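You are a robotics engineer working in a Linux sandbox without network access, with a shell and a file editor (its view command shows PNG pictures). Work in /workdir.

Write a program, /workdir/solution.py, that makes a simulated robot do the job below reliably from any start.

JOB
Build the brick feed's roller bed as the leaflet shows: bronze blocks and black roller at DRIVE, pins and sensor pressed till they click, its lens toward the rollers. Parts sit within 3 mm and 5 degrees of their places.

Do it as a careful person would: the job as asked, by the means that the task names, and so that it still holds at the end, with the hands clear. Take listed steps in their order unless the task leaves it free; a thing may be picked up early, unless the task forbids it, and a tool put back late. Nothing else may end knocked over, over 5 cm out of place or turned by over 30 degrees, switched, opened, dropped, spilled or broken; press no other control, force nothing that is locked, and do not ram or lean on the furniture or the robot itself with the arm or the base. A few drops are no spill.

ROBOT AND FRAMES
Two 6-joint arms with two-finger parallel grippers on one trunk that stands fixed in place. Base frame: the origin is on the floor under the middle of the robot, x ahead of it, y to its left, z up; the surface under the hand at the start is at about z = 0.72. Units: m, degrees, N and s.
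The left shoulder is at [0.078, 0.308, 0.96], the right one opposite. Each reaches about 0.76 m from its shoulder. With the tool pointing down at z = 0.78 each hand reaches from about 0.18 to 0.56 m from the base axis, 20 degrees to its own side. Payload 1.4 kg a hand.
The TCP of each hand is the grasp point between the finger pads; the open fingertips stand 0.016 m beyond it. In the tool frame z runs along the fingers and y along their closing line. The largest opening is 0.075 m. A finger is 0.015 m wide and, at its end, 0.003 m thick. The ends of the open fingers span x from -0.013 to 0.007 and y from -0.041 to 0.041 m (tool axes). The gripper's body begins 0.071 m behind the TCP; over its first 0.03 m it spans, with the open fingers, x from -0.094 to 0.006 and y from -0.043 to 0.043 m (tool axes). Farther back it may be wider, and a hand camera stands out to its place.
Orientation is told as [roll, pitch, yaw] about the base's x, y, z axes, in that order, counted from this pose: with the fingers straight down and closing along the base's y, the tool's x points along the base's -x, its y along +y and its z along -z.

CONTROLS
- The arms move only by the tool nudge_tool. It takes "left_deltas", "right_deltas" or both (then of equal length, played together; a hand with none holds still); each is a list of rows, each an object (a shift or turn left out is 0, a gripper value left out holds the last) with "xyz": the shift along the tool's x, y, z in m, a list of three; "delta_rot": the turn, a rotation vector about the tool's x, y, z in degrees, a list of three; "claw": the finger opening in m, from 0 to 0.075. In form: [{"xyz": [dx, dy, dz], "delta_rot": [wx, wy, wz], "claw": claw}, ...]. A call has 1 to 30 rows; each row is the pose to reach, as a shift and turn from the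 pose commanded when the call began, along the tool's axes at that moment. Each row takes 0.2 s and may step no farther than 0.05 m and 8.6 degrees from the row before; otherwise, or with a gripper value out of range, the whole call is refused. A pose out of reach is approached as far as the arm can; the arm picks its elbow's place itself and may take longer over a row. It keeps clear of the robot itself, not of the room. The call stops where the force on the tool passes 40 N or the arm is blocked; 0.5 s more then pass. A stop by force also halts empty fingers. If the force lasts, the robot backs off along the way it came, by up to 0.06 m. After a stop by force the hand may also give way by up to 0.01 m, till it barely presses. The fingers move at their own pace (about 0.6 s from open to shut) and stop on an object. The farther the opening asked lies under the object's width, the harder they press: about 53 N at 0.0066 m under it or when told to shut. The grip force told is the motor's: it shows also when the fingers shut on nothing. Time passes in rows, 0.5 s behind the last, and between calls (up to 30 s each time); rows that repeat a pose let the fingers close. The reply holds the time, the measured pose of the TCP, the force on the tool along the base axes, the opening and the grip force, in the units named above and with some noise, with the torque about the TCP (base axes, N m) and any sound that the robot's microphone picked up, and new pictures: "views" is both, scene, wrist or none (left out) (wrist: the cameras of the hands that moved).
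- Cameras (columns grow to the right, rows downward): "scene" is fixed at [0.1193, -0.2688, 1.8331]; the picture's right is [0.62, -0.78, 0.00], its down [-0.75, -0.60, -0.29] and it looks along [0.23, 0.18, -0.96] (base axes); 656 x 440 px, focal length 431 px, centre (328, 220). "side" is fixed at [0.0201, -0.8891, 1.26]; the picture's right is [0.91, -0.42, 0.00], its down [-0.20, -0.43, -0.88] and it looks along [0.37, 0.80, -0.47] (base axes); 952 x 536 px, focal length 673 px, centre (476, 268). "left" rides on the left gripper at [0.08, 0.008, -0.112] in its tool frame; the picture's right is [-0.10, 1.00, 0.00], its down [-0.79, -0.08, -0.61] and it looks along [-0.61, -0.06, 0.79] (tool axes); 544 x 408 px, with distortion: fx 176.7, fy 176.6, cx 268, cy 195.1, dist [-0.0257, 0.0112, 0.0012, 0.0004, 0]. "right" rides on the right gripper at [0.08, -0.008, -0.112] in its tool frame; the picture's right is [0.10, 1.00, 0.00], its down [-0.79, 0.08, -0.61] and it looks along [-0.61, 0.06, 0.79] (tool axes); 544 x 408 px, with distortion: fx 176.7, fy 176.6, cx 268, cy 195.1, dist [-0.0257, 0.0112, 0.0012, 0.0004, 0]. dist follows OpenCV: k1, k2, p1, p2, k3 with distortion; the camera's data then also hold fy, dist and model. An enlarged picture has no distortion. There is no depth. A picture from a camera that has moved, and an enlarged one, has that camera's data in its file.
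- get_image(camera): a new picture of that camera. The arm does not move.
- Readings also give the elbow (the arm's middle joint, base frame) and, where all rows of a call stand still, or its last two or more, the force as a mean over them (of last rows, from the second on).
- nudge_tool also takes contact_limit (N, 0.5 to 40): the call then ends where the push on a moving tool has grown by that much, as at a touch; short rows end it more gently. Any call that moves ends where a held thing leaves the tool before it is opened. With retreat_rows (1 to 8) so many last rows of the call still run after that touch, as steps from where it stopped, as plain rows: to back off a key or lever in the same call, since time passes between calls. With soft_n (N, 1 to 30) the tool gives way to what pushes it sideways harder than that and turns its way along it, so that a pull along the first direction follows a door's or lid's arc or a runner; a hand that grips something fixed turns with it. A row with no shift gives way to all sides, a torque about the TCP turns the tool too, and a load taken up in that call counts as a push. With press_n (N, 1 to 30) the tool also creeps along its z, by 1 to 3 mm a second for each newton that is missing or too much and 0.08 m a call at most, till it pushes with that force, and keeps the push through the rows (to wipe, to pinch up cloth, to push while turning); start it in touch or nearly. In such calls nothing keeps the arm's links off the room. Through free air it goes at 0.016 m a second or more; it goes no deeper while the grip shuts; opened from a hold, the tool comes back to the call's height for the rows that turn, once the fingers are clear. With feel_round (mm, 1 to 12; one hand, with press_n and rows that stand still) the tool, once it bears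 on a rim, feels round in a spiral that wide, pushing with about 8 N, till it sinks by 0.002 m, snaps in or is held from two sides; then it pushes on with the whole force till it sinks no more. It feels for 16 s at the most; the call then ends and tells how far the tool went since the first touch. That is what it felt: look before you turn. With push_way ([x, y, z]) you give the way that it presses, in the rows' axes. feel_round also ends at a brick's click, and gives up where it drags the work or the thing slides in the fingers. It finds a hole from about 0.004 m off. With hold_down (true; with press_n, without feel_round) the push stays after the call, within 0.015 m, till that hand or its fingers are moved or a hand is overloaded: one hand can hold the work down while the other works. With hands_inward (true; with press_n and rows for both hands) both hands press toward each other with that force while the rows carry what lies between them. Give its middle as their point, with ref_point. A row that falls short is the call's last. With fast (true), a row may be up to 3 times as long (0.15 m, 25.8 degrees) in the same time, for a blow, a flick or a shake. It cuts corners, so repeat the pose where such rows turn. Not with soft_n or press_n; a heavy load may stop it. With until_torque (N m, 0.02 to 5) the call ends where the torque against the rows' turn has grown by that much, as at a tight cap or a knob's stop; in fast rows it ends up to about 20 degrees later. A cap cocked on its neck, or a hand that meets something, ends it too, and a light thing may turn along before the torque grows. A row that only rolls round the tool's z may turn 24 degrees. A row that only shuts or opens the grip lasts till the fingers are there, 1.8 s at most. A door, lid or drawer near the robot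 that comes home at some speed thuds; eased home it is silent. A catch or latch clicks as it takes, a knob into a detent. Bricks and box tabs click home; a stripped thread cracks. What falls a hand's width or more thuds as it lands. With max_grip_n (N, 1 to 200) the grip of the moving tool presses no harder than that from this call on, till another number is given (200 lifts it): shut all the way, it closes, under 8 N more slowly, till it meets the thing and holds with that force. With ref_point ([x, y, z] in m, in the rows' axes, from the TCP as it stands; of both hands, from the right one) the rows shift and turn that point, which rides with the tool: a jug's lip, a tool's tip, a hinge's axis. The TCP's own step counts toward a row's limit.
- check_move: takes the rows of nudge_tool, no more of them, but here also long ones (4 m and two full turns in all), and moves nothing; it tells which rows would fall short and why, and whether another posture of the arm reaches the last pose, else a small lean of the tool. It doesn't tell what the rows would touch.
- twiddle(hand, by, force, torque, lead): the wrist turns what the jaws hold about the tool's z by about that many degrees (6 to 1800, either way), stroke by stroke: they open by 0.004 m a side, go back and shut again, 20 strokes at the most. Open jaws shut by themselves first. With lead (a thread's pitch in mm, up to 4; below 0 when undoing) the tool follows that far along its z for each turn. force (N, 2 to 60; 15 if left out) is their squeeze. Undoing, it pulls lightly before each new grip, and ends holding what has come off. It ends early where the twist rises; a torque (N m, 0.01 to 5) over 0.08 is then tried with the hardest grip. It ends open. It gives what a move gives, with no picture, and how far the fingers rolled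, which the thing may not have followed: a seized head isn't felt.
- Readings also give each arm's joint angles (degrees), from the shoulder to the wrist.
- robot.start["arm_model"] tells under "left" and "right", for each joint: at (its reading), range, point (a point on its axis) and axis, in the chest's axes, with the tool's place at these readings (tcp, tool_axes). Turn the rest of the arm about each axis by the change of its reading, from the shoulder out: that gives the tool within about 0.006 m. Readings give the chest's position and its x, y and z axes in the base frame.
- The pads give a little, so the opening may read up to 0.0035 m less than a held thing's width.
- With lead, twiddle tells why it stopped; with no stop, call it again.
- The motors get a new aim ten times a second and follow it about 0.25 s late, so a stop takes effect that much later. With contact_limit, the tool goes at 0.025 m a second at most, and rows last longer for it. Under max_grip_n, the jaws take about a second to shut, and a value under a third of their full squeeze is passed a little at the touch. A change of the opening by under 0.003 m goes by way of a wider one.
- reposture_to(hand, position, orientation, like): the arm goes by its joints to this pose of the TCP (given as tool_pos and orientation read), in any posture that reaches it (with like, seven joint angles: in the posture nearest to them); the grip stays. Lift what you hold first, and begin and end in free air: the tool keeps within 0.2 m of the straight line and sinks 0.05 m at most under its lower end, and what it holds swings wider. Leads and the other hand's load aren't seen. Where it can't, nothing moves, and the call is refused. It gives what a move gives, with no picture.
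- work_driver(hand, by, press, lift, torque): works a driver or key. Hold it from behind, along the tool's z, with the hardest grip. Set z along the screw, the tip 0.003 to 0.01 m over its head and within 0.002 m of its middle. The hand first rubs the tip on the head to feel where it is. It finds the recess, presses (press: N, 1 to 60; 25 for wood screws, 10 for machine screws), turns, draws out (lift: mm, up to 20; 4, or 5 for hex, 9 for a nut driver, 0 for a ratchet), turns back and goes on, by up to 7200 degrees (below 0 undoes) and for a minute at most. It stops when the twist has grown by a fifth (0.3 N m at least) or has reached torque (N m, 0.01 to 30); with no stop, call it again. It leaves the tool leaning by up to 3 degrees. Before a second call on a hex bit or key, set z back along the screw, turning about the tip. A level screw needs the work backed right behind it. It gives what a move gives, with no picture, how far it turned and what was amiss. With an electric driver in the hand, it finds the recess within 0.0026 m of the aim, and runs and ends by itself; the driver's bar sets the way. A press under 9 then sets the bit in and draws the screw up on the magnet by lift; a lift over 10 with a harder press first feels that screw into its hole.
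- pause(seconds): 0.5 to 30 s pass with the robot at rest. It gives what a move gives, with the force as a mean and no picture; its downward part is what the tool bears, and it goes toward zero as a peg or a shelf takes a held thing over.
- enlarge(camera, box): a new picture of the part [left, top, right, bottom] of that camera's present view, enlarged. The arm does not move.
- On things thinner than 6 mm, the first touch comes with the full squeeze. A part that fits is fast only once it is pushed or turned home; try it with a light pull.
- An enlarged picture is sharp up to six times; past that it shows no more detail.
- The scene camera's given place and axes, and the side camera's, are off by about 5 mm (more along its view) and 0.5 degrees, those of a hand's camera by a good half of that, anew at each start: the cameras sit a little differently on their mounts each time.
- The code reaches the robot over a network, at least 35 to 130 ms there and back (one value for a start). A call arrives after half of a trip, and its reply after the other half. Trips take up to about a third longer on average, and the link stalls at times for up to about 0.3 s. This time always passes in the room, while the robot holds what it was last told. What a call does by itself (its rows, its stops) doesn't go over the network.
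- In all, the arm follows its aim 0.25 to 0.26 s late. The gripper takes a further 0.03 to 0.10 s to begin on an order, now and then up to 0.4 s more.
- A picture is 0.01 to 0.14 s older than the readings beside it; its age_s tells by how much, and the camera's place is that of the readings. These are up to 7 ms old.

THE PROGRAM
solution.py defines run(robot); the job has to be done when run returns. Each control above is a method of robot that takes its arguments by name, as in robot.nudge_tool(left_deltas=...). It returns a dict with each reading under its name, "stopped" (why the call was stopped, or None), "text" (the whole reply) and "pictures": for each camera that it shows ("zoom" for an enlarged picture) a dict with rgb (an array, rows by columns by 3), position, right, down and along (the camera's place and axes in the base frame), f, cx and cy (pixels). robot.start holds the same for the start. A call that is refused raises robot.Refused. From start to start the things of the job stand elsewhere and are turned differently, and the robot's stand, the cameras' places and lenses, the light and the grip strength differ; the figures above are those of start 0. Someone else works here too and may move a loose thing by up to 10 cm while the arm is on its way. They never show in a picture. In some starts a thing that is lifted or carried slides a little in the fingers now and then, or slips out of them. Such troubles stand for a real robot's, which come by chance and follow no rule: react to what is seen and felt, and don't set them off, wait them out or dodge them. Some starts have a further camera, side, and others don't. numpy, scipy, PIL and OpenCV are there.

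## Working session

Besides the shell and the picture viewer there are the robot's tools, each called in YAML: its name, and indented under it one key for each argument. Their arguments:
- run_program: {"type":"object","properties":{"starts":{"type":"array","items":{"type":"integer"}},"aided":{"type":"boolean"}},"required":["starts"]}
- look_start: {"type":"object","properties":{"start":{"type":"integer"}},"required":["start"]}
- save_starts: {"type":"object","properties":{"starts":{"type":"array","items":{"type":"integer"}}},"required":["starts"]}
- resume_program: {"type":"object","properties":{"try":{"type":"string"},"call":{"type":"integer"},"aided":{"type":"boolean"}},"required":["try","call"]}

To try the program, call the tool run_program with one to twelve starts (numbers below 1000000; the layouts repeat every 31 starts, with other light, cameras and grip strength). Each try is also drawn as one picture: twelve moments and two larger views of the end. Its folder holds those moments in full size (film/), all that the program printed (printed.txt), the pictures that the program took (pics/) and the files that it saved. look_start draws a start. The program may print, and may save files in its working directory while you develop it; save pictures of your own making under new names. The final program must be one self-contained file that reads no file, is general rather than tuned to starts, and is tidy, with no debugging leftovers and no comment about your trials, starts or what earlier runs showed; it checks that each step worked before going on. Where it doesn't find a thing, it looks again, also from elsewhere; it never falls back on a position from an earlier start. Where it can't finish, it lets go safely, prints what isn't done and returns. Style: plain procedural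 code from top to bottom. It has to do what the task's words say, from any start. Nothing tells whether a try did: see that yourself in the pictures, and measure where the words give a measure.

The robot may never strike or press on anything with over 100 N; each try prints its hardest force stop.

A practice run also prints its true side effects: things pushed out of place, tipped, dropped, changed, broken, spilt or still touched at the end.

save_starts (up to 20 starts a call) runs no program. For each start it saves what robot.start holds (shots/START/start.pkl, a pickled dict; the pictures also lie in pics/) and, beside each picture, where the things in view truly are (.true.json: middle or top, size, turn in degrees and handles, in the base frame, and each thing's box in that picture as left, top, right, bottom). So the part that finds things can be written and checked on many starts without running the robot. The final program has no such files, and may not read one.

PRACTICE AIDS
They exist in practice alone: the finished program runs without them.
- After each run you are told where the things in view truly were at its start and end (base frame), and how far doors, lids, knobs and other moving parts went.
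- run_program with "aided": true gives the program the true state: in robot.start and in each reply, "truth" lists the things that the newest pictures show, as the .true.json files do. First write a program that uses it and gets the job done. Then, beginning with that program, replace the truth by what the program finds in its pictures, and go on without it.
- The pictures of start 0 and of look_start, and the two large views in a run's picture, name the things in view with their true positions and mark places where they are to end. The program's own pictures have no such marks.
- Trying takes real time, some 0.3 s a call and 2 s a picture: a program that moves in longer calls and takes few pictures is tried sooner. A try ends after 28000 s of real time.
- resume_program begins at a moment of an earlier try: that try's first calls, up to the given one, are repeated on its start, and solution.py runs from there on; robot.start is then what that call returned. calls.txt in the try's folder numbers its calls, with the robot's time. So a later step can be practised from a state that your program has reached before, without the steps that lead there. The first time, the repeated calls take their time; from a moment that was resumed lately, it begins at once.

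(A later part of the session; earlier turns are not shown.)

```bash
cd /workdir; cat src/plan.py src/motion.py
```

```text
# ------------------------------------------------------------------ planning grasps

ANGLE_STEP = 5
TIGHT = np.array([np.inf, 4.0, 1.6, 0.6, 0.25, 0.08, 0.0])
TILTS = {"block": 20, "sensor": 10, "pin": 20, "roller": 0, "bar": 0}
STROKE_WEIGHTS = np.array([1.0, 3.0, 1.0])
GRASPS = {}


def grasps_of(name):
    """Tool poses in the frame of a kind of part, each row turning round one closing axis, with their widths and costs."""
    if name not in GRASPS:
        rows = []
        for axis, width, spots in HOLDS[family(name)]:
            points, z = hand_points("left", width + 4), EX if axis is EZ else EZ
            for y, (spot, depth, cost) in itertools.product((axis, -axis), spots):
                for angle in range(0, 360, ANGLE_STEP):
                    T = pose(np.array(spot) * MM, np.c_[np.cross(y, z), y, z]) @ turn(EY, angle) @ shift(z=depth - 16)
                    rows.append((T, width, cost if depth_in(KINDS[name]["shape"], carry(T, points)).min() > MM else np.inf))
        GRASPS[name] = [np.array(column) for column in zip(*rows)]
    return GRASPS[name]


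def tool_costs(hand, tools, widths, maps):
    """How awkward each tool pose is for an arm, and how many of the margins it keeps with the fingers that far apart."""
    model = ARMS[hand]["model"]
    costs, kept = np.full(len(tools), np.inf), np.zeros(len(tools), int)
    index = np.flatnonzero((tools[:, 2, 2] < -0.35) & (np.abs(tools[:, 2, 1]) < (0.65 if np.any(widths) else 1)))
    q, spare = joints_for(hand, pose(-model[15:] * MM) @ tools[index])
    edge = np.minimum(q - model[:6] - LOWEST, HIGHEST - q + model[:6]).min(1)
    fine = (edge > 0.5) & (spare > MM)
    index, edge, spare = index[fine], edge[fine], spare[fine] / MM
    costs[index] = (0.3 * np.clip(1 - edge / 12, 0, 1) + 0.4 * np.clip(1 - spare / 12, 0, 1) + 0.3 * np.clip(1 - spare / 60, 0, 1)
                    + 2.0 * (edge < 3) + 2.0 * (spare < 3) + 0.3 * (1 + tools[index, 2, 2]) + 1.5 * tools[index, 2, 1] ** 2)
    for T in WORLD["shunned"]:
        costs[index] += (np.linalg.norm(tools[index, :3, 3] - T[:3, 3], axis=1) < 0.02) & ((tools[index, :3, :3] * T[:3, :3]).sum((1, 2)) > 2.85)
    widths = np.broadcast_to(widths, len(tools))
    for width in np.unique(widths[index]):
        some, points = index[widths[index] == width], hand_points(hand, width)
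        some = some[headroom(maps[..., :1], tools[some], points[::17])[:, 0] > 0]
        kept[some] = (headroom(maps, tools[some], points) > 0).sum(1)
    return costs + TIGHT[kept], kept


def grasp_costs(name, poses, maps, wanted=True, wider=0):
    """For each pose of a part, each hand and each grasp: what it costs to have the hand there."""
    grasps, widths, own = grasps_of(name)
    index = np.flatnonzero(np.isfinite(own) & wanted)
    poses, openings = np.array(poses), np.zeros((len(poses), 1)) + wider + widths[index] + 6
    costs = np.full((len(poses), 2, len(grasps)), np.inf, np.float32)
    for first in range(0, len(poses), 60):
        some = slice(first, first + 60)
        tools = (poses[some, None] @ grasps[index]).reshape(-1, 4, 4)
        for k, hand in enumerate(SIDE):
            costs[some, k, index] = tool_costs(hand, tools, openings[some].ravel(), maps)[0].reshape(openings[some].shape)
    return costs


def alike(name, T):
    """The poses in which a part looks the same as at T."""
    turns = {"block": [turn(EZ, a) for a in (0, 180)], "sensor": [UPRIGHT], "pin": [turn(EZ, a) for a in range(0, 360, 10)],
             "bar": [turn(EZ, a) @ turn(EX, b) for a in (0, 180) for b in (0, 180)],
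             "roller": [turn(EZ, a) @ turn(EX, b) for a in (0, 180)[:1 + (name == "steel roller")] for b in range(0, 360, 10)]}
    return [T @ step for step in turns[family(name)]]


def nearest_alike(name, T, to):
    return max(alike(name, T), key=lambda other: (other[:3, :3] * to[:3, :3]).sum())


def release_poses(name, place):
    """The poses, with their costs, from which a part can be let into its place. Blocks and rollers go in leaning toward the robot."""
    rise, tilts = {"block": (18, (6,)), "roller": (3, (5,)), "pin": (3, (0, 5, -5, 10, -10)), "bar": (1, (0, 5, 10, 15, 20, 25))}.get(family(name), (0, (0,)))
    along = -WORLD["frame"]["T"][:3, 1] * np.sign(WORLD["frame"]["T"][0, 0])
    return [(raised(turned(T, T[:3, 1] if name == "pin" else along, tilt), rise + 0.14 * abs(tilt)), abs(tilt) / 25)
            for T in alike(name, place) for tilt in tilts]


def free_spots(maps, radius):
    """A spread of spots on the bench with room for a thing of that radius."""
    room = cv2.distanceTransform(((maps[::2, ::2, 0] <= 10) & ~WORLD["unseen"]).astype(np.uint8), cv2.DIST_L2, 3) * 2
    spots = np.stack(np.meshgrid(np.arange(0.24, 0.58, 0.01), np.arange(-0.42, 0.42, 0.01)), -1).reshape(-1, 2)
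    room, chosen = np.minimum(room[tuple(cells_of(spots).T // 2)], radius + 35), []
    for k in np.argsort(np.linalg.norm(spots - (0.38, 0), axis=1) / MM / 40 - room):
        if room[k] > radius + 10 and all(np.linalg.norm(spots[k] - other) > 0.06 for other in chosen):
            chosen.append(spots[k])
    return chosen[:14]


def rests_of(name):
    """The ways in which a kind of part is put down."""
    return [ON_END] if name == "pin" else KINDS[name]["rests"][:4]


def stopovers(name, maps, rests):
    """Poses on the bench in which a part can be put down to be taken anew."""
    shape = KINDS[name]["shape"]
    poses = np.array([resting(shape, pose((*spot, BENCH)) @ turn(EZ, yaw) @ rest, BENCH)
                      for spot in free_spots(maps, min(shape["radius"] / MM, 22)) for yaw in range(0, 360, 15) for rest in rests])
    return poses[headroom(maps[..., -1:], raised(poses, 2), shape["points"][::5])[:, 0] > 0] if len(poses) else poses


def with_tilts(name, costs):
    """The costs of putting down, where a part may be let go a little tilted and right itself."""
    rows = costs.reshape(len(costs), -1, 360 // ANGLE_STEP)
    steps = range(-TILTS[family(name)] // ANGLE_STEP, TILTS[family(name)] // ANGLE_STEP + 1)
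    return functools.reduce(np.minimum, (np.roll(rows, step, 2) + abs(step) * 0.1 for step in steps)).reshape(costs.shape)


def ways_on(name, places, maps, effort):
    """What it costs to finish from each grasp; with more effort also by way of stopovers, which come with their costs."""
    goals = [goal for place in places for goal in release_poses(name, place)]
    to_go = (grasp_costs(name, [T for T, _ in goals], maps) + np.array([cost for _, cost in goals])[:, None, None]).min(0)
    poses = stopovers(name, maps, rests_of(name)[:None if effort > 1 else 1]) if effort else []
    if not len(poses):
        return to_go, [], []
    there = grasp_costs(name, poses, maps)
    putting, own = with_tilts(name, there), grasps_of(name)[2]
    for _ in range(3):
        onward = 1 + (there + to_go + own).min((1, 2))
        to_go = np.minimum(to_go, (putting + onward[:, None, None]).min(0))
    return to_go, poses, onward


def best_grasp(thing, to_go, rough, hands=SIDE, near=None):
    """The cheapest way to take a thing: (cost, hand, tool pose, width, opening). With near, it stays close to that tool pose.

    The fingers may come at a small part somewhat askew, and when rough also canted: it squares up as they shut."""
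    name, maps = thing["kind"], obstacles(thing)
    grasps, widths, own = grasps_of(name)
    boxy = family(name) in ("block", "sensor")
    yaws = range(-24 - 24 * rough, 25 + 24 * rough, 12) if boxy else (0, 15, -15, 30, -30) if name == "pin" else (0,)
    cants = [(0, 0)] + [(k, a) for k in (0, 1) for a in (12, -12, 22, -22, 32, -32) if rough and boxy]
    ways = [(turned(T @ turn(np.eye(3)[k], cant), EZ, yaw), np.hypot(yaw, cant)) for T in alike(name, thing["T"]) for yaw in yaws for k, cant in cants]
    poses, askew = (np.array(column) for column in zip(*ways))
    wider = 3 * np.round(askew / (16 if name == "pin" else 8))
    costs = grasp_costs(name, poses, maps, np.isfinite(to_go).any(0), wider[:, None]) + to_go + own + askew[:, None, None] / 20
    costs[:, [hand not in hands for hand in SIDE]] = np.inf
    if near is not None:
        agree = np.einsum("ij,pik,gkj->pg", near[:3, :3], poses[:, :3, :3], grasps[:, :3, :3], optimize=True)
        costs += np.arccos(np.clip((agree - 1) / 2, -1, 1))[:, None] / DEG / 40
    p, k, g = np.unravel_index(costs.argmin(), costs.shape)
    hand, tool, opening = list(SIDE)[k], poses[p] @ grasps[g], widths[g] + wider[p] + 6
    kept = tool_costs(hand, tool[None], opening, maps)[1][0]
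    return float(costs.min()), hand, tool, widths[g], opening + 1.3 * MARGINS[max(kept, 2) - 1]


def best_release(hand, goals, maps):
    """Of (pose, cost) goals for the held part, the cheapest one, with its whole cost."""
    arm = ARMS[hand]
    tools = np.array([T for T, _ in goals]) @ inverse(arm["grip"])
    costs = tool_costs(hand, tools, round(arm["width"]) + 7, maps)[0] + [cost for _, cost in goals]
    return int(costs.argmin()), float(costs.min())


def places_for(name):
    """Where the parts of a kind belong, the far side first."""
    slots = {"bronze block": (90,), "nylon block": (30, -30, -90)}.get(name, ())
    local = {"drive roller": [shift(0, 90, 47)], "steel roller": [shift(0, y, 47) for y in (30, -30, -90)],
             "bar": [shift(x, 0, 61) @ turn(EZ, 90) for x in (70, -70)], "sensor": [shift(102, 0, 71) @ turn(EZ, 180)],
             "pin": [shift(x, y, 74.5) for x in (70, -70) for y in (122, -122)]
             }.get(name, [shift(x, y, 43) @ turn(EZ, 90) for x in (70, -70) for y in slots])
    return [WORLD["frame"]["T"] @ T for T in local]


def open_places(name):
    return [place for place in places_for(name) if not near_any(place, of_kind(WORLD["built"], name), 20)]


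def best_stopover(hand, stops, onward, maps):
    """Of the stopovers with their costs, the cheapest one for the held part: its pose and whole cost."""
    arm = ARMS[hand]
    name, shape = arm["held"]["kind"], arm["held"]["shape"]
    axis = closing_axis(name, arm["grip"])
    endwise, along = name == "pin" and axis[2] != 0, EZ if name == "pin" else EX
    level = np.arctan2(np.cross(axis, EY) @ along, axis @ EY) / DEG
    rolls = [turn(along, level + half) for half in (0, 180)] if family(name) in ("pin", "roller") and not endwise else [np.eye(4)]
    tilts = range(0, 360, 15) if endwise else range(-TILTS[family(name)], TILTS[family(name)] + 1, ANGLE_STEP)
    turns = [(roll @ turn(axis, tilt), abs(tilt) / 50 * (not endwise)) for roll in rolls for tilt in tilts]
    ways = [(T @ step, cost + more) for T, cost in zip(stops, onward) if np.isfinite(cost) for step, more in turns]
    if not ways:
        return None, np.inf
    k, cost = best_release(hand, [(raised(resting(shape, T, BENCH), 5), cost) for T, cost in ways], maps)
    return resting(shape, ways[k][0], BENCH), cost


def closing_axis(name, grip):
    """The direction in a held part's frame along which the fingers lie flat on it."""
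    if family(name) == "roller" or name == "pin" and abs(grip[1, 2]) < 0.7:
        return unit(grip[1, :3] * ((1, 1, 0) if name == "pin" else (0, 1, 1)))
    return max((sign * axis for axis, _, _ in HOLDS[family(name)] for sign in (1, -1)), key=lambda axis: axis @ grip[1, :3])


def on_frame(thing):
    """Whether some of a loose part lies over the frame."""
    points = carry(inverse(WORLD["frame"]["T"]) @ thing["T"], thing["shape"]["points"]) / MM
    return ((np.abs(points[:, :2]) < (78, 131)).all(1) | (np.abs(points[:, :2] - (102, 0)) < 13).all(1)).any()


def best_plan(name):
    """Which part of a kind to take next and at what cost, with what it costs to finish from each grasp and the stopovers on the way."""
    first = [thing for thing in of_kind(WORLD["things"], name) if on_frame(thing)]
    places, maps, loose = open_places(name), obstacles(*first), first or of_kind(WORLD["things"], name)
    for effort, rough, fair in ((0, False, 1.7), (1, False, 4.5), (2, True, np.inf)):
        to_go, stops, onward = ways_on(name, places, maps, effort)
        cost, thing = min(((best_grasp(thing, to_go, rough)[0], thing) for thing in loose), key=lambda pair: pair[0])
        log("plan", name, effort, cost, thing["T"][:3, 3] * 1000)
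        if cost < fair:
            break
    return thing, cost, to_go, rough, stops, onward


def top_of(thing):
    return np.r_[thing["T"][:2, 3], corners_of(thing["shape"], thing["T"])[:, 2].max()]


def fingertip_poses(at, yaws, leans, rolls=(0,)):
    """Tool poses that set the lowest edge of the fingertips on the origin of a pose, and where that edge is on the tool."""
    tools = np.array([at @ turn(EZ, yaw) @ turn(EY, -lean) @ pose(axes=DOWN) @ turn(EZ, roll) for yaw, lean, roll in itertools.product(yaws, leans, rolls)])
    tips = (np.clip(-4 * tools[:, 2, :3], -1, 1) * (7, 3, 0) + 16 * EZ) * MM
    tools[:, :3, 3] -= np.einsum("nij,nj->ni", tools[:, :3, :3], tips)
    return tools, tips


def slides(thing, millimetres):
    """The shifts along which a thing is free to slide, the most useful first, each with a cost for how far from open bench it ends."""
    maps, ways = obstacles(thing, platform=0), []
    spots = np.array(free_spots(obstacles(thing), 22) + [(0.35, 0)])
    for step in (carry(turn(EZ, yaw), millimetres * MM * EX) for yaw in range(0, 360, 15)):
        if headroom(maps, np.array([raised(pose(step * k / 3) @ thing["T"], 2) for k in (1, 2, 3)]), thing["shape"]["points"])[:, 0].min() > 0:
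            ways.append((step, np.linalg.norm(spots - (thing["T"][:3, 3] + step)[:2], axis=1).min() / 0.015))
    return sorted(ways, key=lambda way: way[1])[:10]


def best_shove(thing):
    """The cheapest way to slide a thing with the shut fingertips, from behind it or else from its top:
    (cost, hand, tool pose, fingertip, shift, downward force)."""
    maps, with_it, options = obstacles(thing), obstacles(), [(np.inf, None, None, None, None, None)]
    tools, tips = fingertip_poses(np.eye(4), range(0, 360, 15), range(0, 55, 10), range(-90, 91, 45))
    points = carry(thing["T"], thing["shape"]["points"])
    middle = np.r_[carry(thing["T"], thing["shape"]["middle"])[:2], points[:, 2].min() + 6 * MM]
    for (step, left), hand in itertools.product(slides(thing, 35), SIDE):
        way = unit(step)
        in_line = points[np.linalg.norm(np.cross(points - middle, way)[:, 2:], axis=1) < 10 * MM]
        behind = ((in_line - middle) @ way).min() - 11 * MM
        for start, shifted, down in ((middle + behind * way, step + 8 * MM * way, 0), (top_of(thing), step, 2)):
            first = pose(start) @ tools
            costs = np.where(joints_for(hand, first)[1] > 25 * MM, tool_costs(hand, raised(first, down), 0, maps if down else with_it)[0], np.inf)
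            costs += tool_costs(hand, pose(shifted) @ raised(first, down), 0, maps)[0]
            options.append((costs.min() + left + down, hand, first[costs.argmin()], tips[costs.argmin()], shifted, down))
    return min(options, key=lambda option: option[0])


def rake_strokes(thing):
    """The ways to hook a sloping bar over a thing's far edge and draw it along. For each its cost and three poses of the bar:
    short of the thing, on it and at the stroke's end."""
    maps, points, strokes = obstacles(thing, platform=0), carry(thing["T"], thing["shape"]["points"]), []
    for (step, left), slope in itertools.product(slides(thing, 60), (10, 15, 20, 25, 30)):
        T = pose(thing["T"][:3, 3]) @ turn(EZ, np.arctan2(-step[1], -step[0]) / DEG) @ turn(EY, slope)
        edge = max(carry(inverse(T), points), key=lambda point: point[2] - (abs(point[1]) > 7 * MM))
        T = T @ pose(edge * (1, 0, 1)) @ shift(-120, 0, 4.9)
        poses = np.array([raised(pose(far * step) @ T, up) for far, up in ((2.2, 25), (0, 0), (1, 0))])
        over, short = (carry(P, BAR["points"]) for P in (raised(T, 16), poses[0]))
        low_enough = ((over[:, 0] > platform_edge()) | (over[:, 2] < BENCH + 0.078)).all() and short[:, 0].min() > platform_edge()
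        if low_enough and headroom(maps, poses, BAR["points"])[:, 1].min() > 0:
            strokes.append((left + 25 / slope, poses))
    return strokes


def best_stroke(hand, thing):
    """The three poses of the best stroke with the bar that a hand holds."""
    arm, maps, options = ARMS[hand], obstacles(), [(np.inf, None)]
    for cost, poses in rake_strokes(thing):
        for way in (poses @ flip for flip in alike("bar", UPRIGHT) if flip[0, 0] * arm["grip"][0, 0] < 0):
            options.append((cost + tool_costs(hand, way @ inverse(arm["grip"]), round(arm["width"]), maps)[0] @ STROKE_WEIGHTS, way))
    cost, poses = min(options, key=lambda option: option[0])
    log("stroke", cost)
    if not np.isfinite(cost):
        raise Mishap(f"a {thing['kind']} can't be raked any further")
    return poses


def best_peek(hand, thing, tool):
    """The tool pose, swung aside so that the bar in the hand does not hide a thing from the camera."""
    arm, maps, points = ARMS[hand], obstacles(), carry(thing["T"], thing["shape"]["points"][::10])
    swings = np.array([15, -15, 25, -25, 35, -35, 45, -45])
    tools = np.array([turned(tool, EZ, swing) for swing in swings])
    hiding = [hidden((T @ arm["mount"])[:3, 3], points, [(fingers_shape(arm["width"] + 8), T), (BAR, T @ arm["grip"])]).mean() for T in tools]
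    cramped = headroom(maps, tools @ arm["grip"], BAR["points"])[:, -1] < 0
    return tools[np.argmin(tool_costs(hand, tools, round(arm["width"]), maps)[0] + 5 * np.array(hiding) + 9 * cramped + np.abs(swings - 25 * np.sign(swings)) / 40)]


# ------------------------------------------------------------------ moving the arms

# Each arm has a model of where it truly is: six joint offsets, six more that hold only nearby, the sag of three
# joints under weight and the place of its foot. Every look at a known thing improves it.
ARMS = {}
MOST_DROOP = np.array([1.0, 3.0, 2.0, 4.5, 3.0, 1.5])
STIFFNESS = np.array([1.4, 1.4, 1.4, 0.175, 0.175, 0.175])
NEARBY = np.array([0.3, 0.15, 0.15, 0.15, 0.25, 0.25])
STRETCH = np.array([0, -0.49, 1, -0.51, 0, 0])
PARKED = np.array([-80.0, 4, 98, 78, 90, 0])


class Mishap(Exception):
    """A step did not go as planned."""


def joint_terms(weight):
    return np.hstack([np.eye(6), np.eye(6), np.diag(weight)[:, 1:4]])


def friction(hand, q):
    """How many degrees each joint trails its command. The shoulder's friction grows with its load."""
    return np.array([0.18, 0.25 + 0.058 * chain(hand, q)[2][1], 0.3, 0.23, 0.38, 0.27])


def true_pose(hand, q=None):
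    arm = ARMS[hand]
    q = arm["q"] if q is None else q
    return pose(arm["model"][15:] * MM) @ chain(hand, q + joint_terms(chain(hand, q)[2]) @ arm["model"][:15])[0]


def held_pose(hand):
    return true_pose(hand) @ ARMS[hand]["grip"]


def in_range(q):
    """The nearest joint angles that keep off the stops and off the elbow's dead point."""
    return np.clip(q + STRETCH * max(0, 21 - q[2]), LOWEST + 1, HIGHEST - 1)


def joints_to(hand, T):
    """The joint readings at which the tool is truly at T, or as near as the joints go."""
    model = ARMS[hand]["model"]
    q = true = joints_for(hand, pose(-model[15:] * MM) @ T)[0]
    for _ in range(2):
        q = true - joint_terms(chain(hand, q)[2]) @ model[:15]
    return in_range(q)


def take_reading(hand, reply):
    arm, q = ARMS[hand], read_joints(reply, hand)
    keep = np.exp(-np.abs(q - arm["q"]) / 20 - np.minimum(np.abs(q - arm["q"]), 0.5) * 0.4)
    fade = np.r_[np.ones(6), keep, np.ones(6)]
    arm["model"] *= fade
    arm["doubt"] = arm["doubt"] * np.outer(fade, fade) + np.diag(np.r_[np.zeros(6), NEARBY ** 2 * (1 - keep ** 2), np.zeros(6)])
    arm.update(q=q, read=read_pose(reply, hand), width=reply[hand + "_width"] / MM, force=np.array(reply[hand + "_force"]))
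    heard = str(reply.get("heard"))
    WORLD["snapped"] = (WORLD["snapped"] or "snap" in heard or "click" in heard) and "pop" not in heard


def command(robot, hand, q):
    """Sends an arm in free air to the joint angles q, which also settles what pose it is commanded to."""
    T = chain(hand, q)[0]
    angles = Rotation.from_matrix(T[:3, :3] @ DOWN).as_euler("xyz", degrees=True)
    with contextlib.suppress(robot.Refused):
        take_reading(hand, robot.reposture_to(hand=hand, position=T[:3, 3].tolist(), orientation=angles.tolist(), like=np.insert(q, 2, 0).tolist()))
        ARMS[hand]["aim"] = q


def drive(robot, hand, path, claw=None, **options):
    """Plays a path of commanded joint angles. A stop is a mishap unless the options ask for one."""
    arm = ARMS[hand]
    for first in range(0, len(path), 30):
        back, rows = inverse(chain(hand, arm["aim"])[0]), []
        for q in path[first:first + 30]:
            twist = pose_twist(back @ chain(hand, q)[0])
            rows.append({"xyz": twist[:3].tolist(), "delta_rot": (twist[3:] / DEG).tolist(), **({} if claw is None else {"claw": claw * MM})})
        reply = robot.nudge_tool(**{hand + "_deltas": rows}, **options)
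        take_reading(hand, reply)
        arm["aim"] = arm["q"] if reply["stopped"] else q
        if reply["stopped"] and not options:
            raise Mishap(reply["stopped"])
    return reply


def between(hand, a, b, pace=1.0):
    """Rows from the joint angles a to b."""
    J = chain(hand, (a + b) / 2)[1]
    count = 1 + int(max(np.abs(J[:3] * (b - a)).sum(1).max() / 0.035, np.linalg.norm(J[3:] @ (b - a)) / DEG / 6, np.abs(b - a).max() / 5) / pace)
    return [a + (b - a) * (k + 1) / count for k in range(count)]


def straight(hand, a, b):
    """Joint angles along the straight way from the tool pose a to b."""
    twist = pose_twist(inverse(a) @ b)
    count = 1 + int(np.linalg.norm(twist[:3]) / 0.02)
    return [joints_to(hand, a @ twist_pose(twist * (k + 1) / count)) for k in range(count)]


def follow(robot, hand, stops, pace=1.0, claw=None, **options):
    """Moves through joint readings, with the commands running ahead by the droop and the friction."""
    arm = ARMS[hand]
    path, before = [arm["aim"]], arm["q"]
    for q in stops:
        play = friction(hand, q)
        lead = play * np.clip((q - before) / 0.15, -1, 1)
        path += between(hand, path[-1], in_range(q + arm["droop"] + lead), pace)
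        before = q
    start = arm["q"]
    reply = drive(robot, hand, path[1:] + path[-1:], claw, **options)
    if not reply["stopped"]:
        lag = arm["aim"] - arm["q"]
        moved = (np.abs(arm["q"] - start) > 0.1) & (np.abs(lead) >= play)
        droop = np.where(moved, (arm["droop"] + lag - lead) / 2, np.clip(arm["droop"], lag - play, lag + play))
        arm["droop"] = np.clip(droop - STRETCH * (droop[2] - np.clip(droop[2], -2, 2)), -MOST_DROOP, MOST_DROOP)
    return reply


def glide(robot, hand, T, pace=0.5, claw=None, **options):
    return follow(robot, hand, straight(hand, true_pose(hand), T), pace, claw, **options)


def settle(robot, hand, T, within, tries=5):
    """Brings the tool to a pose close by, to within so many millimetres along the base's axes."""
    for _ in range(tries):
        miss = pose_twist(inverse(T) @ true_pose(hand))
        if np.all(np.abs(T[:3, :3] @ miss[:3]) < np.array(within) * MM) and np.linalg.norm(miss[3:]) < 0.8 * DEG:
            return True
        glide(robot, hand, T)
    return False


def bear(robot, hand, T, force, point, rows=4):
    """Commands the tool beyond the pose T, so far that it pushes with a force at a point of the tool."""
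    arm, q = ARMS[hand], joints_to(hand, T)
    torque = chain(hand, q)[1].T / DEG @ np.r_[force, np.cross(T[:3, :3] @ point, force)]
    give = torque / STIFFNESS
    lead = friction(hand, q) * np.clip((q + give - arm["q"]) / 0.3, -1, 1)
    aim = in_range(q + arm["droop"] + give + lead)
    rows = max(rows, len(between(hand, arm["aim"], aim, 0.4)))
    return drive(robot, hand, list(np.linspace(arm["aim"], aim, rows + 1)[1:]) + [aim])


def ease(robot, hand):
    """Takes the push off a tool, so that it stays where it is."""
    arm = ARMS[hand]
    drive(robot, hand, between(hand, arm["aim"], arm["q"] + arm["droop"], 0.3))


def raised(T, millimetres):
    return pose(EZ * millimetres * MM) @ T


def travel(robot, hand, T, claw=None, needless=0):
    """Goes to a tool pose, as low as keeps the hand and its load well clear of everything. False if it is that near already (mm and degrees)."""
    arm, start = ARMS[hand], true_pose(hand)
    way = pose_twist(inverse(start) @ T)
    if max(np.linalg.norm(way[:3]) / MM, np.linalg.norm(way[3:]) / DEG) < needless:
        return False
    points = hand_points(hand, max(arm["width"], claw or 0))
    if arm["held"]:
        points = np.vstack([points, carry(arm["grip"], arm["held"]["shape"]["points"][::7])])
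    maps = obstacles()
    for level in range(40, 320, 20):
        a, b = (raised(end, max(0, level - (end[2, 3] - BENCH) / MM)) for end in (start, T))
        qa, qb = joints_to(hand, a), joints_to(hand, b)
        if headroom(maps, np.array([true_pose(hand, q) for q in [qa] + between(hand, qa, qb, 0.5)]), points)[:, -1].min() > 14:
            break
    up, down = straight(hand, start, a), straight(hand, b, T)
    follow(robot, hand, up + [qa, qb, qb] + down, claw=claw)
    return True


def squeeze(robot, hand, claw, **options):
    drive(robot, hand, [ARMS[hand]["aim"]] * 2, claw, **options)


def park(robot, hand):
    if np.abs(ARMS[hand]["q"] - PARKED).max() > 6:
        travel(robot, hand, true_pose(hand, PARKED))


# ------------------------------------------------------------------ looking with a hand's camera

TIPS = make_shape([box((-1, 1), (-1, 1), (-300, -299))], step=0.6, lines=[
    np.array([(-32, 38, -20), (-5.9, 38, 16), (6.9, 38, 16), (6.9, 40.6, 16), (6.9, 45.5, -11.5), (6.9, 51.1, -25)]) * (1, side, 1) for side in (-1, 1)])


def close_view(robot, hand, point, size):
    """An enlarged view of a hand's camera, about size millimetres wide at a point."""
    arm = ARMS[hand]
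    wide = dict(arm["lens"], T=true_pose(hand) @ arm["mount"])
    full = np.array(wide["rgb"].shape[1::-1])
    half = full / 2 * np.clip(size * MM * wide["f"][0] / np.linalg.norm(point - wide["T"][:3, 3]) / full[0], 1 / 6, 0.6)
    middle = np.clip(project(wide, point), half, full - half)
    picture = robot.enlarge(camera=hand, box=[int(v) for v in (*(middle - half), *(middle + half))])["pictures"]["zoom"]
    return make_view(picture, wide["T"] @ inverse(arm["read"] @ arm["told mount"]) @ camera_pose(picture))


def sway(hand, T):
    """How the terms of an arm's model move a thing that its camera sees at T."""
    arm = ARMS[hand]
    _, J, weight = chain(hand, arm["q"])
    J = np.hstack([J @ joint_terms(weight), np.eye(6, 3) * MM])
    lever = T[:3, 3] - true_pose(hand)[:3, 3]
    return np.vstack([T[:3, :3].T @ (J[:3] + np.cross(J[3:].T, lever).T), T[:3, :3].T @ J[3:]])


def in_the_way(hand, but):
    """What may hide a thing from a hand's camera."""
    arm, tool = ARMS[hand], true_pose(hand)
    if arm["held"]:
        arm["held"]["T"] = tool @ arm["grip"]
    return solids(thing for thing in WORLD["things"] if thing is not but) + [(fingers_shape(arm["width"] - 1.5), tool)]


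def sight(hand, view, thing, spread, least=0.6, rounds=2):
    """Finds a thing in a view of a hand's camera and corrects both its pose and the arm's model. False if it isn't there."""
    arm, T = ARMS[hand], thing["T"]
    H = sway(hand, T)
    whole = H @ arm["doubt"] @ H.T + spread
    seen, cover, share = locate(view, thing["shape"], T, whole, in_the_way(hand, thing), rounds)
    if share < least:
        return False
    gain, before = arm["doubt"] @ H.T @ np.linalg.inv(whole), true_pose(hand)
    arm["model"] -= gain @ pose_twist(inverse(T) @ seen)
    arm["doubt"] -= gain @ (whole - cover) @ gain.T
    moved = true_pose(hand) @ inverse(before)
    view["T"] = moved @ view["T"]
    if thing["kind"] != "frame":
        thing["T"] = moved @ seen
    return True


def wake(robot, hand):
    """Parks an arm and finds how its camera sits, by the open fingertips in its view."""
    q = read_joints(robot.start, hand)
    doubt = np.diag(np.r_[np.full(6, 2.0), NEARBY, np.full(3, 0.08), np.full(3, 10.0)] ** 2)
    arm = ARMS[hand] = {"q": q, "aim": q, "droop": np.zeros(6), "model": np.zeros(18), "doubt": doubt, "held": None}
    command(robot, hand, np.r_[-10, PARKED[1:]])
    picture = drive(robot, hand, [arm["aim"]] * 4, 75, views="wrist")["pictures"][hand]
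    arm["lens"] = make_view(picture)
    colour_masks(arm["lens"], hand)
    arm["mount"] = arm["told mount"] = inverse(arm["read"]) @ camera_pose(picture)
    tool = true_pose(hand)
    seen, _, share = locate(close_view(robot, hand, tool[:3, 3], 125), TIPS, tool, spread_of(3, 0.25), rounds=4)
    if share > 0.5:
        arm["mount"] = inverse(seen) @ tool @ arm["mount"]
    drive(robot, hand, between(hand, arm["aim"], PARKED))
```

```bash
cd /workdir; cat src/scene.py src/room.py src/hooks.py drops.py ex_rake.py ids.py
```

```text
# ------------------------------------------------------------------ surveying the bench

def arm_pixels(view):
    """Where the arms and their platform stand in a view."""
    cube, pieces = box(*[(-1, 1)] * 3) * MM, list(PLATFORM["pieces"])
    for hand, side in SIDE.items():
        q, tool = ARMS[hand]["q"] * DEG, true_pose(hand)
        out = np.array([np.cos(q[0]), -side * np.sin(q[0]), 0])
        shoulder = np.array([0.06, 0.3 * side, 0.96]) + 0.02 * out
        elbow = shoulder + UPPER_ARM * (np.sin(q[1]) * out + np.cos(q[1]) * EZ)
        links = [shoulder - 0.1 * EZ, elbow, carry(tool, (-0.044, 0, -0.24)), carry(tool, (-0.044, 0, -0.06))]
        pieces += [np.vstack([a + 65 * cube, b + 65 * cube]) for a, b in zip(links, links[1:])]
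        pieces += [carry(tool, np.vstack([box((-10, 10), (-50, 50), (20,)), CAMERA]) * MM)]
    return silhouette(view, [({"pieces": pieces}, np.eye(4))])


def map_ground():
    """A height map of all that the last survey showed beside the known things: wood, cloth, leaflets and other work."""
    view, things = WORLD["overview"], WORLD["things"]
    masks, blind = colour_masks(view, "scene"), view["blind"]
    paper, cloth = large_areas(view, masks, blind)
    xy = (np.moveaxis(np.mgrid[:GRID_SIZE[0] // 2, :GRID_SIZE[1] // 2], 0, -1) * 2 + 1) * MM + GRID_CORNER

    def shown(mask, height):
        uv = project(view, np.dstack([xy, BENCH + np.broadcast_to(height, xy.shape[:2]) * MM]))
        return (sample(mask.astype(np.uint8), uv) > 0) & in_view(view, uv)

    per_mm = pixels_per_mm(view, WORLD["frame"]["T"][:3, 3])
    view["known"] |= silhouette(view, solids(things), 2.5 * per_mm)
    rest = ~(masks["bench"] | grown(blind, 15 * per_mm) | paper | cloth | view["known"]) & view["rgb"].any(2) & over_bench(view)
    wood = cv2.morphologyEx((rest & masks["wood"]).astype(np.uint8), cv2.MORPH_OPEN, disc(per_mm)) > 0
    other = cv2.morphologyEx((rest & ~cv2.dilate(wood.astype(np.uint8), disc(3 * per_mm)).astype(bool)).astype(np.uint8), cv2.MORPH_OPEN, disc(4 * per_mm))
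    low = WORLD.setdefault("bar stand", np.zeros(GRID_SIZE, np.float32))
    for thing in things:
        if thing["kind"] == "bar" and abs(thing["T"][2, 3] - BENCH - 13 * MM) < 3 * MM:
            stamp(low, make_shape([box((-135, 135), (-40, 40), (0, 1))], edges=False), thing["T"])
    heights = np.where(low[::2, ::2] > 0, 7.0 * shown(wood, 8), 20.0 * shown(wood, 16))
    for mask, height in ((other, 45), (cloth, 55)):
        heights = np.maximum(heights, height * (shown(mask, height / 3) | shown(mask, height)))
    for contour in cv2.findContours(paper.astype(np.uint8), cv2.RETR_EXTERNAL, cv2.CHAIN_APPROX_SIMPLE)[0]:
        corners = on_level(view, cv2.approxPolyDP(cv2.convexHull(contour), 3, True)[:, 0], BENCH)[:, :2]
        inward = (np.roll(corners, 1, 0) - corners) @ [[0, 1], [-1, 0]]
        inward *= np.sign(((corners.mean(0) - corners) * inward).sum(1))[:, None]
        front = np.argmax(inward[:, 0])
        slope = np.clip(1.7 * (xy - corners[front]) @ unit(inward[front]) / MM + 5, 0, 270)
        sheet = cv2.drawContours(np.zeros(paper.shape, np.uint8), [contour], 0, 1, -1)
        heights = np.maximum(heights, slope * np.maximum.accumulate(shown(sheet, slope), 0))
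    heights[xy[..., 0] > WORLD["wall"] + 8 * MM] = 300
    WORLD["unseen"] = shown(blind | ~view["rgb"].any(2), 20) | ~shown(np.ones_like(blind), 20)
    WORLD["ground"] = cv2.resize(heights.astype(np.float32), GRID_SIZE[::-1], interpolation=cv2.INTER_NEAREST)


def scene_view(robot):
    """A sharp view of the work area, put together from enlarged pictures of the scene camera."""
    wide = make_view(robot.start["pictures"]["scene"])
    full = np.array(wide["rgb"].shape[1::-1])
    hull = cv2.convexHull(project(wide, AREA).astype(np.float32))
    low, high, size = np.maximum(hull.min((0, 1)), 0), np.minimum(hull.max((0, 1)), full), full / 4
    tiles = []
    for index in np.ndindex(*np.ceil((high - low) / (size - 3)).astype(int)):
        a = np.clip(low + (size - 3) * index, 0, full - size)
        b = a + size
        if cv2.intersectConvexConvex(hull, np.float32([a, (b[0], a[1]), b, (a[0], b[1])]))[0] > 20:
            tiles.append(robot.enlarge(camera="scene", box=[int(v) for v in (*a, *b)])["pictures"]["zoom"])
    return stitch(tiles)


def bare_frame(view):
    """The pixels where the frame has the same blue tint as at the first survey, so that nothing lies on it."""
    red, blue = (np.log(cv2.GaussianBlur(view["rgb"][..., k].astype(np.float32), (0, 0), 1.5) + 8) for k in (0, 2))
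    change = blue - red - WORLD.setdefault("first tint", np.float16(blue - red))
    covered = cv2.morphologyEx(((change < -0.025) | (change > 0.12)).astype(np.uint8), cv2.MORPH_OPEN, disc(2))
    return silhouette(view, [(FRAME, WORLD["frame"]["T"])], 2) & (cv2.morphologyEx(covered, cv2.MORPH_CLOSE, disc(4)) == 0)


def survey(robot):
    """Finds the frame and every part that is not in its place yet."""
    for hand in SIDE:
        park(robot, hand)
    view = scene_view(robot)
    if "frame" not in WORLD:
        seen = find_frame(view, colour_masks(view, "scene"))
        if seen is None:
            raise Mishap("the frame is not in view")
        level = pose((*seen[:2, 3], BENCH)) @ turn(EZ, np.arctan2(seen[1, 0], seen[0, 0]) / DEG)
        WORLD["frame"] = {"kind": "frame", "shape": FRAME, "T": level}
        WORLD["scene error"] = level @ inverse(seen)
    view["T"] = WORLD["scene error"] @ view["T"]
    view.update(blind=arm_pixels(view), known=False)
    WORLD.setdefault("wall", find_wall(view, colour_masks(view, "scene")))
    wanted = {name: kind["count"] - len(of_kind(WORLD["built"], name)) for name, kind in KINDS.items()}
    found = find_things(view, "scene", wanted, [WORLD["frame"]] + WORLD["built"], view["blind"] | bare_frame(view))
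    WORLD.update(things=[WORLD["frame"]] + found, overview=view)
    map_ground()


def calibrate(robot, hand):
    """Teaches an arm where it truly is by showing it the frame from several sides."""
    frame, foot = WORLD["frame"], np.array([0.06, 0.3 * SIDE[hand], BENCH])
    way = frame["T"][:3, 3] - foot
    further, seen = np.clip(np.linalg.norm(way) / MM - 560, -80, 60), 0
    for out, up, lean, roll, swing in ((340, 210, 0, 0, 0), (400, 160, 25, 35, -10), (300, 150, -10, -35, 10), (420, 140, 42, -15, 0)):
        travel(robot, hand, pose(foot) @ turn(EZ, np.arctan2(way[1], way[0]) / DEG + swing) @ shift(out + further, 0, up)
               @ turn(EY, -lean) @ turn(EZ, roll) @ pose(axes=DOWN))
        seen += sight(hand, close_view(robot, hand, carry(frame["T"], 0.03 * EZ), 420), frame, spread_of(0.1, 0.02), rounds=3 if seen else 8)
    if seen < 2:
        raise Mishap(f"the {hand} hand's camera does not find the frame")
    ARMS[hand]["calibrated"] = True


def bring_up(robot, hand):
    """Makes one arm the working one."""
    park(robot, "left" if hand == "right" else "right")
    if not ARMS[hand].get("calibrated"):
        calibrate(robot, hand)


def search_near(robot, hand, name, point, size):
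    """Looks round a point with a hand's camera for one more part of a kind, however it lies. True if there is one."""
    view = close_view(robot, hand, point, size)
    fingers = silhouette(view, [(fingers_shape(ARMS[hand]["width"]), true_pose(hand))], 3)
    found = [thing for thing in find_things(view, hand, {name: 1}, WORLD["things"] + WORLD["built"], fingers)
             if thing["sure"] > 0.9 and not near_any(thing["T"], WORLD["things"][1:] + WORLD["built"], 12)]
    WORLD["things"] += found
    map_ground()
    return bool(found)


def search_bench(robot, name):
    """Goes over the bench with the hands' cameras until a part of a kind shows: under the platform, in front, and out to the wall."""
    for hand, side in SIDE.items():
        bring_up(robot, hand)
        for x, y, yaw, lean, ahead in ((0.33, 0.06, -130, 0, 0.24), (0.33, 0.04, 0, -15, 0.02), (0.45, 0.04, 0, 5, 0.12), (0.58, 0.16, -45, 30, 0.18),
                                       (0.6, 0.28, -15, 30, 0.2), (0.5, 0.3, 0, 10, 0.1), (0.33, 0.3, 0, -15, 0.02)):
            facing = pose((x, y * side, BENCH)) @ turn(EZ, yaw * side)
            travel(robot, hand, facing @ shift(z=140) @ turn(EY, -lean) @ pose(axes=DOWN), 75)
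            if search_near(robot, hand, name, carry(facing, ahead * EX), 450):
                return
    WORLD["mirages"] = []
    raise Mishap(f"a {name} is missing")


# ------------------------------------------------------------------ the hand's shape and the room it has

FINGER = [np.array([(x, y, z) for z, far, thick in rows for x in (7, far) for y in (0.5, 0.5 + thick)], float)
          for rows in (((16, -6, 2.7), (-11.5, -35, 7.5)), ((-11.5, -35, 7.5), (-32, -55, 16)), ((-32, -55, 16), (-47, -100, 23), (-66, -100, 25)))]
PALM = [box((-104, 14), (-54, 54), (-94, -62)), rod([(-205, 42), (-94, 42)], at=(-44, 0, 0), sides=10),
        box((-135, -44), (-45, 45), (-215, -135)), box((0, 80), (-14, 14), (-135, -112))]
CAMERA = carry(turn(EY, -38), box(*[(-15.5, 15.5)] * 3)) + (88, 0, -121)
GRID_CORNER, GRID_SIZE = np.array([0.0, -0.85]), (1000, 1700)
MARGINS = (-2, 0, 1.5, 3, 5, 8)


def skin(piece, spacing):
    """Points on the edges and faces of a convex piece, its corners first."""
    rng, points = np.random.default_rng(0), [piece * MM, make_shape([piece], step=spacing)["points"]]
    for a, b, c in piece[ConvexHull(piece).simplices]:
        count = int(np.linalg.norm(np.cross(b - a, c - a)) / (5 * spacing ** 2))
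        points.append(rng.dirichlet((1, 1, 1), count) @ np.array([a, b, c]) * MM)
    return np.vstack(points)


FINGER_SKIN = np.vstack([skin(piece, spacing) for piece, spacing in zip(FINGER, (4, 8, 14))])
BODY_SKIN = {hand: np.vstack([skin(piece, 22) for piece in PALM] + [skin(CAMERA + 8.5 * side * EY, 10)]) for hand, side in SIDE.items()}


def hand_points(hand, width):
    finger = FINGER_SKIN + EY * width / 2 * MM
    return np.vstack([finger, finger * (1, -1, 1), BODY_SKIN[hand]])


def fingers_shape(width):
    return make_shape([(piece + EY * width / 2) * (1, side, 1) for piece in FINGER for side in (-1, 1)], edges=False)


def cells_of(points):
    return np.clip(((points[..., :2] - GRID_CORNER) / MM).astype(np.int32), 0, np.array(GRID_SIZE, np.int32) - 1)


def stamp(heights, shape, T):
    """Raises a height map (millimetres over the bench) to the top of a shape."""
    back = inverse(T)
    for piece, planes in zip(shape["pieces"], np.split(shape["planes"], shape["first"][1:])):
        cells = cells_of(carry(T, piece))
        window = tuple(slice(a, b + 1) for a, b in zip(cells.min(0), cells.max(0)))
        xy = (np.moveaxis(np.mgrid[window], 0, -1) + 0.5) * MM + GRID_CORNER
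        a, b, c, d = (planes @ back).T
        level = -(xy[..., :1] * a + xy[..., 1:] * b + d) / np.where(np.abs(c) < 1e-6, 1e-6, c)
        top, bottom = level[..., c > -1e-6].min(-1), level[..., c <= -1e-6].max(-1)
        heights[window] = np.maximum(heights[window], np.where(top >= bottom, (top - BENCH) / MM, 0))


def platform_edge():
    """How far the robot's platform reaches out over the bench."""
    return (170 + np.mean([arm["model"][15] for arm in ARMS.values()])) * MM


def obstacles(*but, platform=145):
    """Height maps (tenths of a millimetre) of all that stands on the bench, but for some things, grown by each of the margins."""
    heights = WORLD["ground"].copy()
    heights[:int(platform_edge() / MM)] = platform
    for thing in functools.reduce(without, [*but, *(arm["held"] for arm in ARMS.values())], WORLD["things"]):
        stamp(heights, thing["shape"], thing["T"])
    maps = np.empty((*GRID_SIZE, len(MARGINS)), np.int16)
    for k, margin in enumerate(MARGINS):
        wide = (cv2.dilate if margin > 0 else cv2.erode)(heights, disc(abs(margin)))
        maps[..., k] = 10 * np.where(wide > 0, wide + margin / 2, min(1, 1 + margin))
    return maps


def headroom(maps, poses, points):
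    """For each pose and each margin, how many millimetres the points stay above the obstacles."""
    out = []
    for chunk in np.array_split(np.float32(poses), 1 + len(poses) * len(points) // 100000):
        world = np.float32(points) @ chunk[:, :3, :3].transpose(0, 2, 1) + chunk[:, None, :3, 3]
        cells = cells_of(world)
        tops = np.int16((np.minimum(world[..., 2:], BENCH + 3) - BENCH) * (10 / MM))
        out.append((tops - maps[cells[..., 0], cells[..., 1]]).min(1) / 10)
    return np.vstack(out)


# ---- development hooks (not part of the final program)
import time as _time, traceback as _tb, pickle as _pickle, os as _os
_LOG = open('log.txt', 'w', buffering=1); _N = {'call': 0, 'pic': 0, 't0': _time.time()}
np.set_printoptions(suppress=True, linewidth=220, precision=1)
def _f(x):
    if isinstance(x, np.ndarray) and x.shape == (4, 4): return str(pose_twist(x) / np.r_[[MM] * 3, [DEG] * 3])
    return '%.2f' % x if isinstance(x, (float, np.floating)) else str(x)
def log(*a): print(_N['call'], *map(_f, a), file=_LOG)
def note(what, D, T=None):
    if T is not None: R = pose(axes=T[:3, :3]); D = R @ D @ inverse(R)
    log(what, D)
class _Proxy:
    def __init__(s, r): s.r = r; s.start = r.start; s.Refused = r.Refused
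    def __getattr__(s, name):
        def call(**k):
            r = getattr(s.r, name)(**k); _N['call'] += 1
            if 'truth' in r: _N['truth'] = r['truth']
            if name != 'enlarge':
                h = k.get('hand') or ('left' if 'left_deltas' in k else 'right')
                o = {a: b for a, b in k.items() if 'deltas' not in a and a not in ('position', 'orientation', 'like', 'hand')}
                if o or r.get('stopped') or any(w in r['text'] for w in ('click', 'thud', 'crack', 'sound', 'heard')):
                    log('  >', name, h[0], o, 'F', np.array(r[h + '_force']), 'w', 1000 * r[h + '_width'], 'g', r[h + '_grip_force'], 'STOP' if r['stopped'] else '',
                        ' | '.join(l for l in r['text'].split('\n') if not l.startswith(('left_', 'right_', 'chest', 'truth', '- ', 'time', 'left joints', 'right joints')))[:420])
                _RAW.append((_N['call'], name, k, {a: b for a, b in r.items() if a not in ('pictures', 'truth')}, {g: (ARMS[g].get('aim'), ARMS[g]['droop'].copy()) for g in ARMS}))
            return r
        return call
_RAW = []
def _draw(view, shape, T, others, im, col):
    for u in outline(view, shape, T, others, 900)['uv']:
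        x, y = np.round(u).astype(int); im[y, x] = col
_locate = locate
def locate(view, shape, T, spread, others=(), rounds=2):
    out = _locate(view, shape, T, spread, others, rounds)
    if view['rgb'].shape[1] == 544 and 400 < view['rgb'].shape[0] < 415:
        name = next((k for k in KINDS if KINDS[k]['shape'] is shape), 'tips' if shape is TIPS else 'frame').split()[-1]
        im = (255 * (view['rgb'][:, :, ::-1] / 255.) ** 0.75).astype(np.uint8); _draw(view, shape, out[0], others, im, (255, 0, 255))
        _N['pic'] += 1; cv2.imwrite('o%04d_%d_%s.jpg' % (_N['call'], _N['pic'] % 10, name), im, [cv2.IMWRITE_JPEG_QUALITY, 93])
        R = pose(axes=T[:3, :3]); log('  see', name, out[2], R @ inverse(T) @ out[0] @ inverse(R))
        _SEEN.append((_N['call'], name, {k: v for k, v in view.items() if k not in ('memo', 'rgb')}, T, spread, [({k: s[k] for k in ('planes', 'first', 'middle', 'radius', 'pieces')}, t) for s, t in others if np.linalg.norm(t[:3, 3] - T[:3, 3]) < 0.22 + s['radius']], out))
    return out
_SEEN = []
def _strip(ts): return [{k: v for k, v in t.items() if k != 'shape'} for t in ts]
def checkpoint():
    W = dict(WORLD, things=_strip(WORLD['things']), built=_strip(WORLD['built']), mirages=_strip(WORLD['mirages'])); W.pop('frame'); W.pop('overview', 0)
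    import zlib; open('state%d.z' % _N['call'], 'wb').write(zlib.compress(_pickle.dumps((W, {h: dict(a, lens=dict(a['lens'], memo={}, rgb=a['lens']['rgb'] * 0)) for h, a in ARMS.items()}, _N['scene'])), 1)); log('checkpoint')
def resume():
    if not RESUME: return False
    import zlib, base64; W, A, _N['scene'] = _pickle.loads(zlib.decompress(base64.b64decode(RESUME))); WORLD.update(W); ARMS.update(A)
    for t in WORLD['things'] + WORLD['built'] + WORLD['mirages']: t['shape'] = FRAME if t['kind'] == 'frame' else KINDS[t['kind']]['shape']
    fr = WORLD['frame'] = WORLD['things'][0]; _N['proxy'].start = dict(_N['proxy'].start, pictures={'scene': _N['scene']}); _N['call'] = RESUME_CALL
    g = globals(); mg = map_ground; g['map_ground'] = lambda: 'overview' in WORLD and mg()
    for t in WORLD['built']: fr['shape'] = joined(solids([fr, t]), fr['T'])
    return True
_run = run
def run(robot):
    _N['proxy'] = _Proxy(robot)
    if not RESUME: _N['scene'] = dict(robot.start['pictures']['scene']); _N['scene']['rgb'] = _N['scene']['rgb'] * 0
    try: _run(_N['proxy'])
    except BaseException: log(_tb.format_exc()); print('crash')
    log('end', _time.time() - _N['t0']); _pickle.dump((_RAW, _SEEN, WORLD.get('frame', {}).get('T')), open('raw.pkl', 'wb'))
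def dev_steps(steps): return DEV_STEPS(steps) if 'DEV_STEPS' in globals() else steps

# ---- practice only: drop carried parts now and then
import sys as _sys
_DROP = {'block': 0.13, 'roller': 0.35, 'bar': 0.4, 'pin': 0.25, 'sensor': 0.4}
_drive = drive
def drive(robot, hand, path, claw=None, **options):
    arm = ARMS[hand]
    if arm['held'] and _sys._getframe(2).f_code.co_name == 'travel' and _sys._getframe(3).f_code.co_name == 'try_in' and len(path) > 9:
        rng = _N.setdefault('rng', np.random.default_rng(int(abs(WORLD['frame']['T'][1, 3]) * 1e7)))
        if rng.random() < _DROP[family(arm['held']['kind'])]:
            k = int(len(path) * rng.uniform(0.45, 0.95))
            _drive(robot, hand, path[:k]); log('DROP', arm['held']['kind'], inverse(WORLD['frame']['T']) @ held_pose(hand))
            _drive(robot, hand, [path[k - 1]] * 3, arm['width'] + 8); _drive(robot, hand, [raised_q(hand, 40)] if 0 else between(hand, arm['aim'], joints_to(hand, raised(true_pose(hand), 25)) + arm['droop'])); _drive(robot, hand, [arm['aim']] * 5, 0)
            raise Mishap('practice drop')
    return _drive(robot, hand, path, claw, **options)

_IDS={0: [0.2887, 0.4242, 0.9867, 0.3106, -0.2433, 0.9926], 1: [0.3408, 0.2002, 0.9621, 0.3239, -0.0847, 0.9622], 2: [0.252, 0.4715, 1.0159, 0.2698, -0.4505, 0.9961], 3: [0.2513, 0.4754, 0.962, 0.2726, -0.4478, 0.9921], 4: [0.2727, 0.4476, 0.9605, 0.294, -0.1578, 1.0004], 5: [0.2819, 0.434, 0.9612, 0.2941, -0.1574, 1.013], 6: [0.3369, 0.2042, 0.9622, 0.2716, -0.4486, 0.9887], 7: [0.2991, 0.4059, 0.9854, 0.3227, -0.2258, 0.9619], 8: [0.2611, 0.4633, 0.9607, 0.2964, -0.1514, 1.0256], 9: [0.2353, 0.4939, 0.9611, 0.2851, -0.4295, 0.9591], 10: [0.252, 0.4741, 0.9621, 0.3252, -0.0816, 0.9622], 11: [0.2529, 0.4764, 0.9941, 0.3193, -0.0956, 0.9624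], 12: [0.2888, 0.1658, 1.0186, 0.308, -0.1275, 0.9619], 13: [0.2924, 0.4133, 0.9603, 0.2857, -0.1738, 0.9972], 14: [0.3183, 0.2305, 0.961, 0.2914, -0.4171, 0.9586], 15: [0.2519, 0.477, 1.0215, 0.3222, -0.0842, 0.9625], 16: [0.2957, 0.4122, 0.9605, 0.3101, -0.2423, 0.962], 17: [0.2604, 0.4648, 0.9806, 0.3196, -0.0983, 0.9625], 18: [0.3468, 0.1904, 0.9622, 0.3216, -0.086, 0.9622], 19: [0.2895, 0.1652, 1.0265, 0.324, -0.0829, 0.9621]}
def start_id(robot): return min(_IDS,key=lambda s:np.linalg.norm(np.r_[robot.start["left_tool_pos"],robot.start["right_tool_pos"]]-_IDS[s]))
_build = build
def DEV_STEPS(steps): return steps[:1] if _N['id'] == 15 else steps[:2]
def build(robot):
    _N['id'] = start_id(robot); log('id', _N['id'])
    if _N['id'] in (15, 11, 0): return _build(robot)
    survey(robot)
    def attempt(f):
        try: log('TEST ->', f()); checkpoint()
        except (Mishap, robot.Refused) as m:
            log('MISHAP', m); clear_hands(robot); survey(robot)
    def far(): return max(of_kind(WORLD['things'], 'nylon block'), key=lambda t: t['T'][0, 3])
    def dragged(name):
        t = min(of_kind(WORLD['things'], name), key=lambda t: t['T'][0, 3] * (-1 if name == 'pin' else 1)); T = t['T']; log('before', name, T); r = shove(robot, t)
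        log('after', name, min(of_kind(WORLD['things'], name), key=lambda t: np.linalg.norm(t['T'][:3, 3] - T[:3, 3]))['T']); return r
    log('far', far()['T'])
    attempt(lambda: rake(robot, far(), ways_on('nylon block', open_places('nylon block'), obstacles(), 2)[0]))
    for name in ('bronze block', 'pin', 'sensor'): attempt(lambda: dragged(name))

_IDS={0: [0.2887, 0.4242, 0.9867, 0.3106, -0.2433, 0.9926], 1: [0.3408, 0.2002, 0.9621, 0.3239, -0.0847, 0.9622], 2: [0.252, 0.4715, 1.0159, 0.2698, -0.4505, 0.9961], 3: [0.2513, 0.4754, 0.962, 0.2726, -0.4478, 0.9921], 4: [0.2727, 0.4476, 0.9605, 0.294, -0.1578, 1.0004], 5: [0.2819, 0.434, 0.9612, 0.2941, -0.1574, 1.013], 6: [0.3369, 0.2042, 0.9622, 0.2716, -0.4486, 0.9887], 7: [0.2991, 0.4059, 0.9854, 0.3227, -0.2258, 0.9619], 8: [0.2611, 0.4633, 0.9607, 0.2964, -0.1514, 1.0256], 9: [0.2353, 0.4939, 0.9611, 0.2851, -0.4295, 0.9591], 10: [0.252, 0.4741, 0.9621, 0.3252, -0.0816, 0.9622], 11: [0.2529, 0.4764, 0.9941, 0.3193, -0.0956, 0.9624], 12: [0.2888, 0.1658, 1.0186, 0.308, -0.1275, 0.9619], 13: [0.2924, 0.4133, 0.9603, 0.2857, -0.1738, 0.9972], 14: [0.3183, 0.2305, 0.961, 0.2914, -0.4171, 0.9586], 15: [0.2519, 0.477, 1.0215, 0.3222, -0.0842, 0.9625], 16: [0.2957, 0.4122, 0.9605, 0.3101, -0.2423, 0.962], 17: [0.2604, 0.4648, 0.9806, 0.3196, -0.0983, 0.9625], 18: [0.3468, 0.1904, 0.9622, 0.3216, -0.086, 0.9622], 19: [0.2895, 0.1652, 1.0265, 0.324, -0.0829, 0.9621]}
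def start_id(robot): return min(_IDS,key=lambda s:np.linalg.norm(np.r_[robot.start["left_tool_pos"],robot.start["right_tool_pos"]]-_IDS[s]))
```

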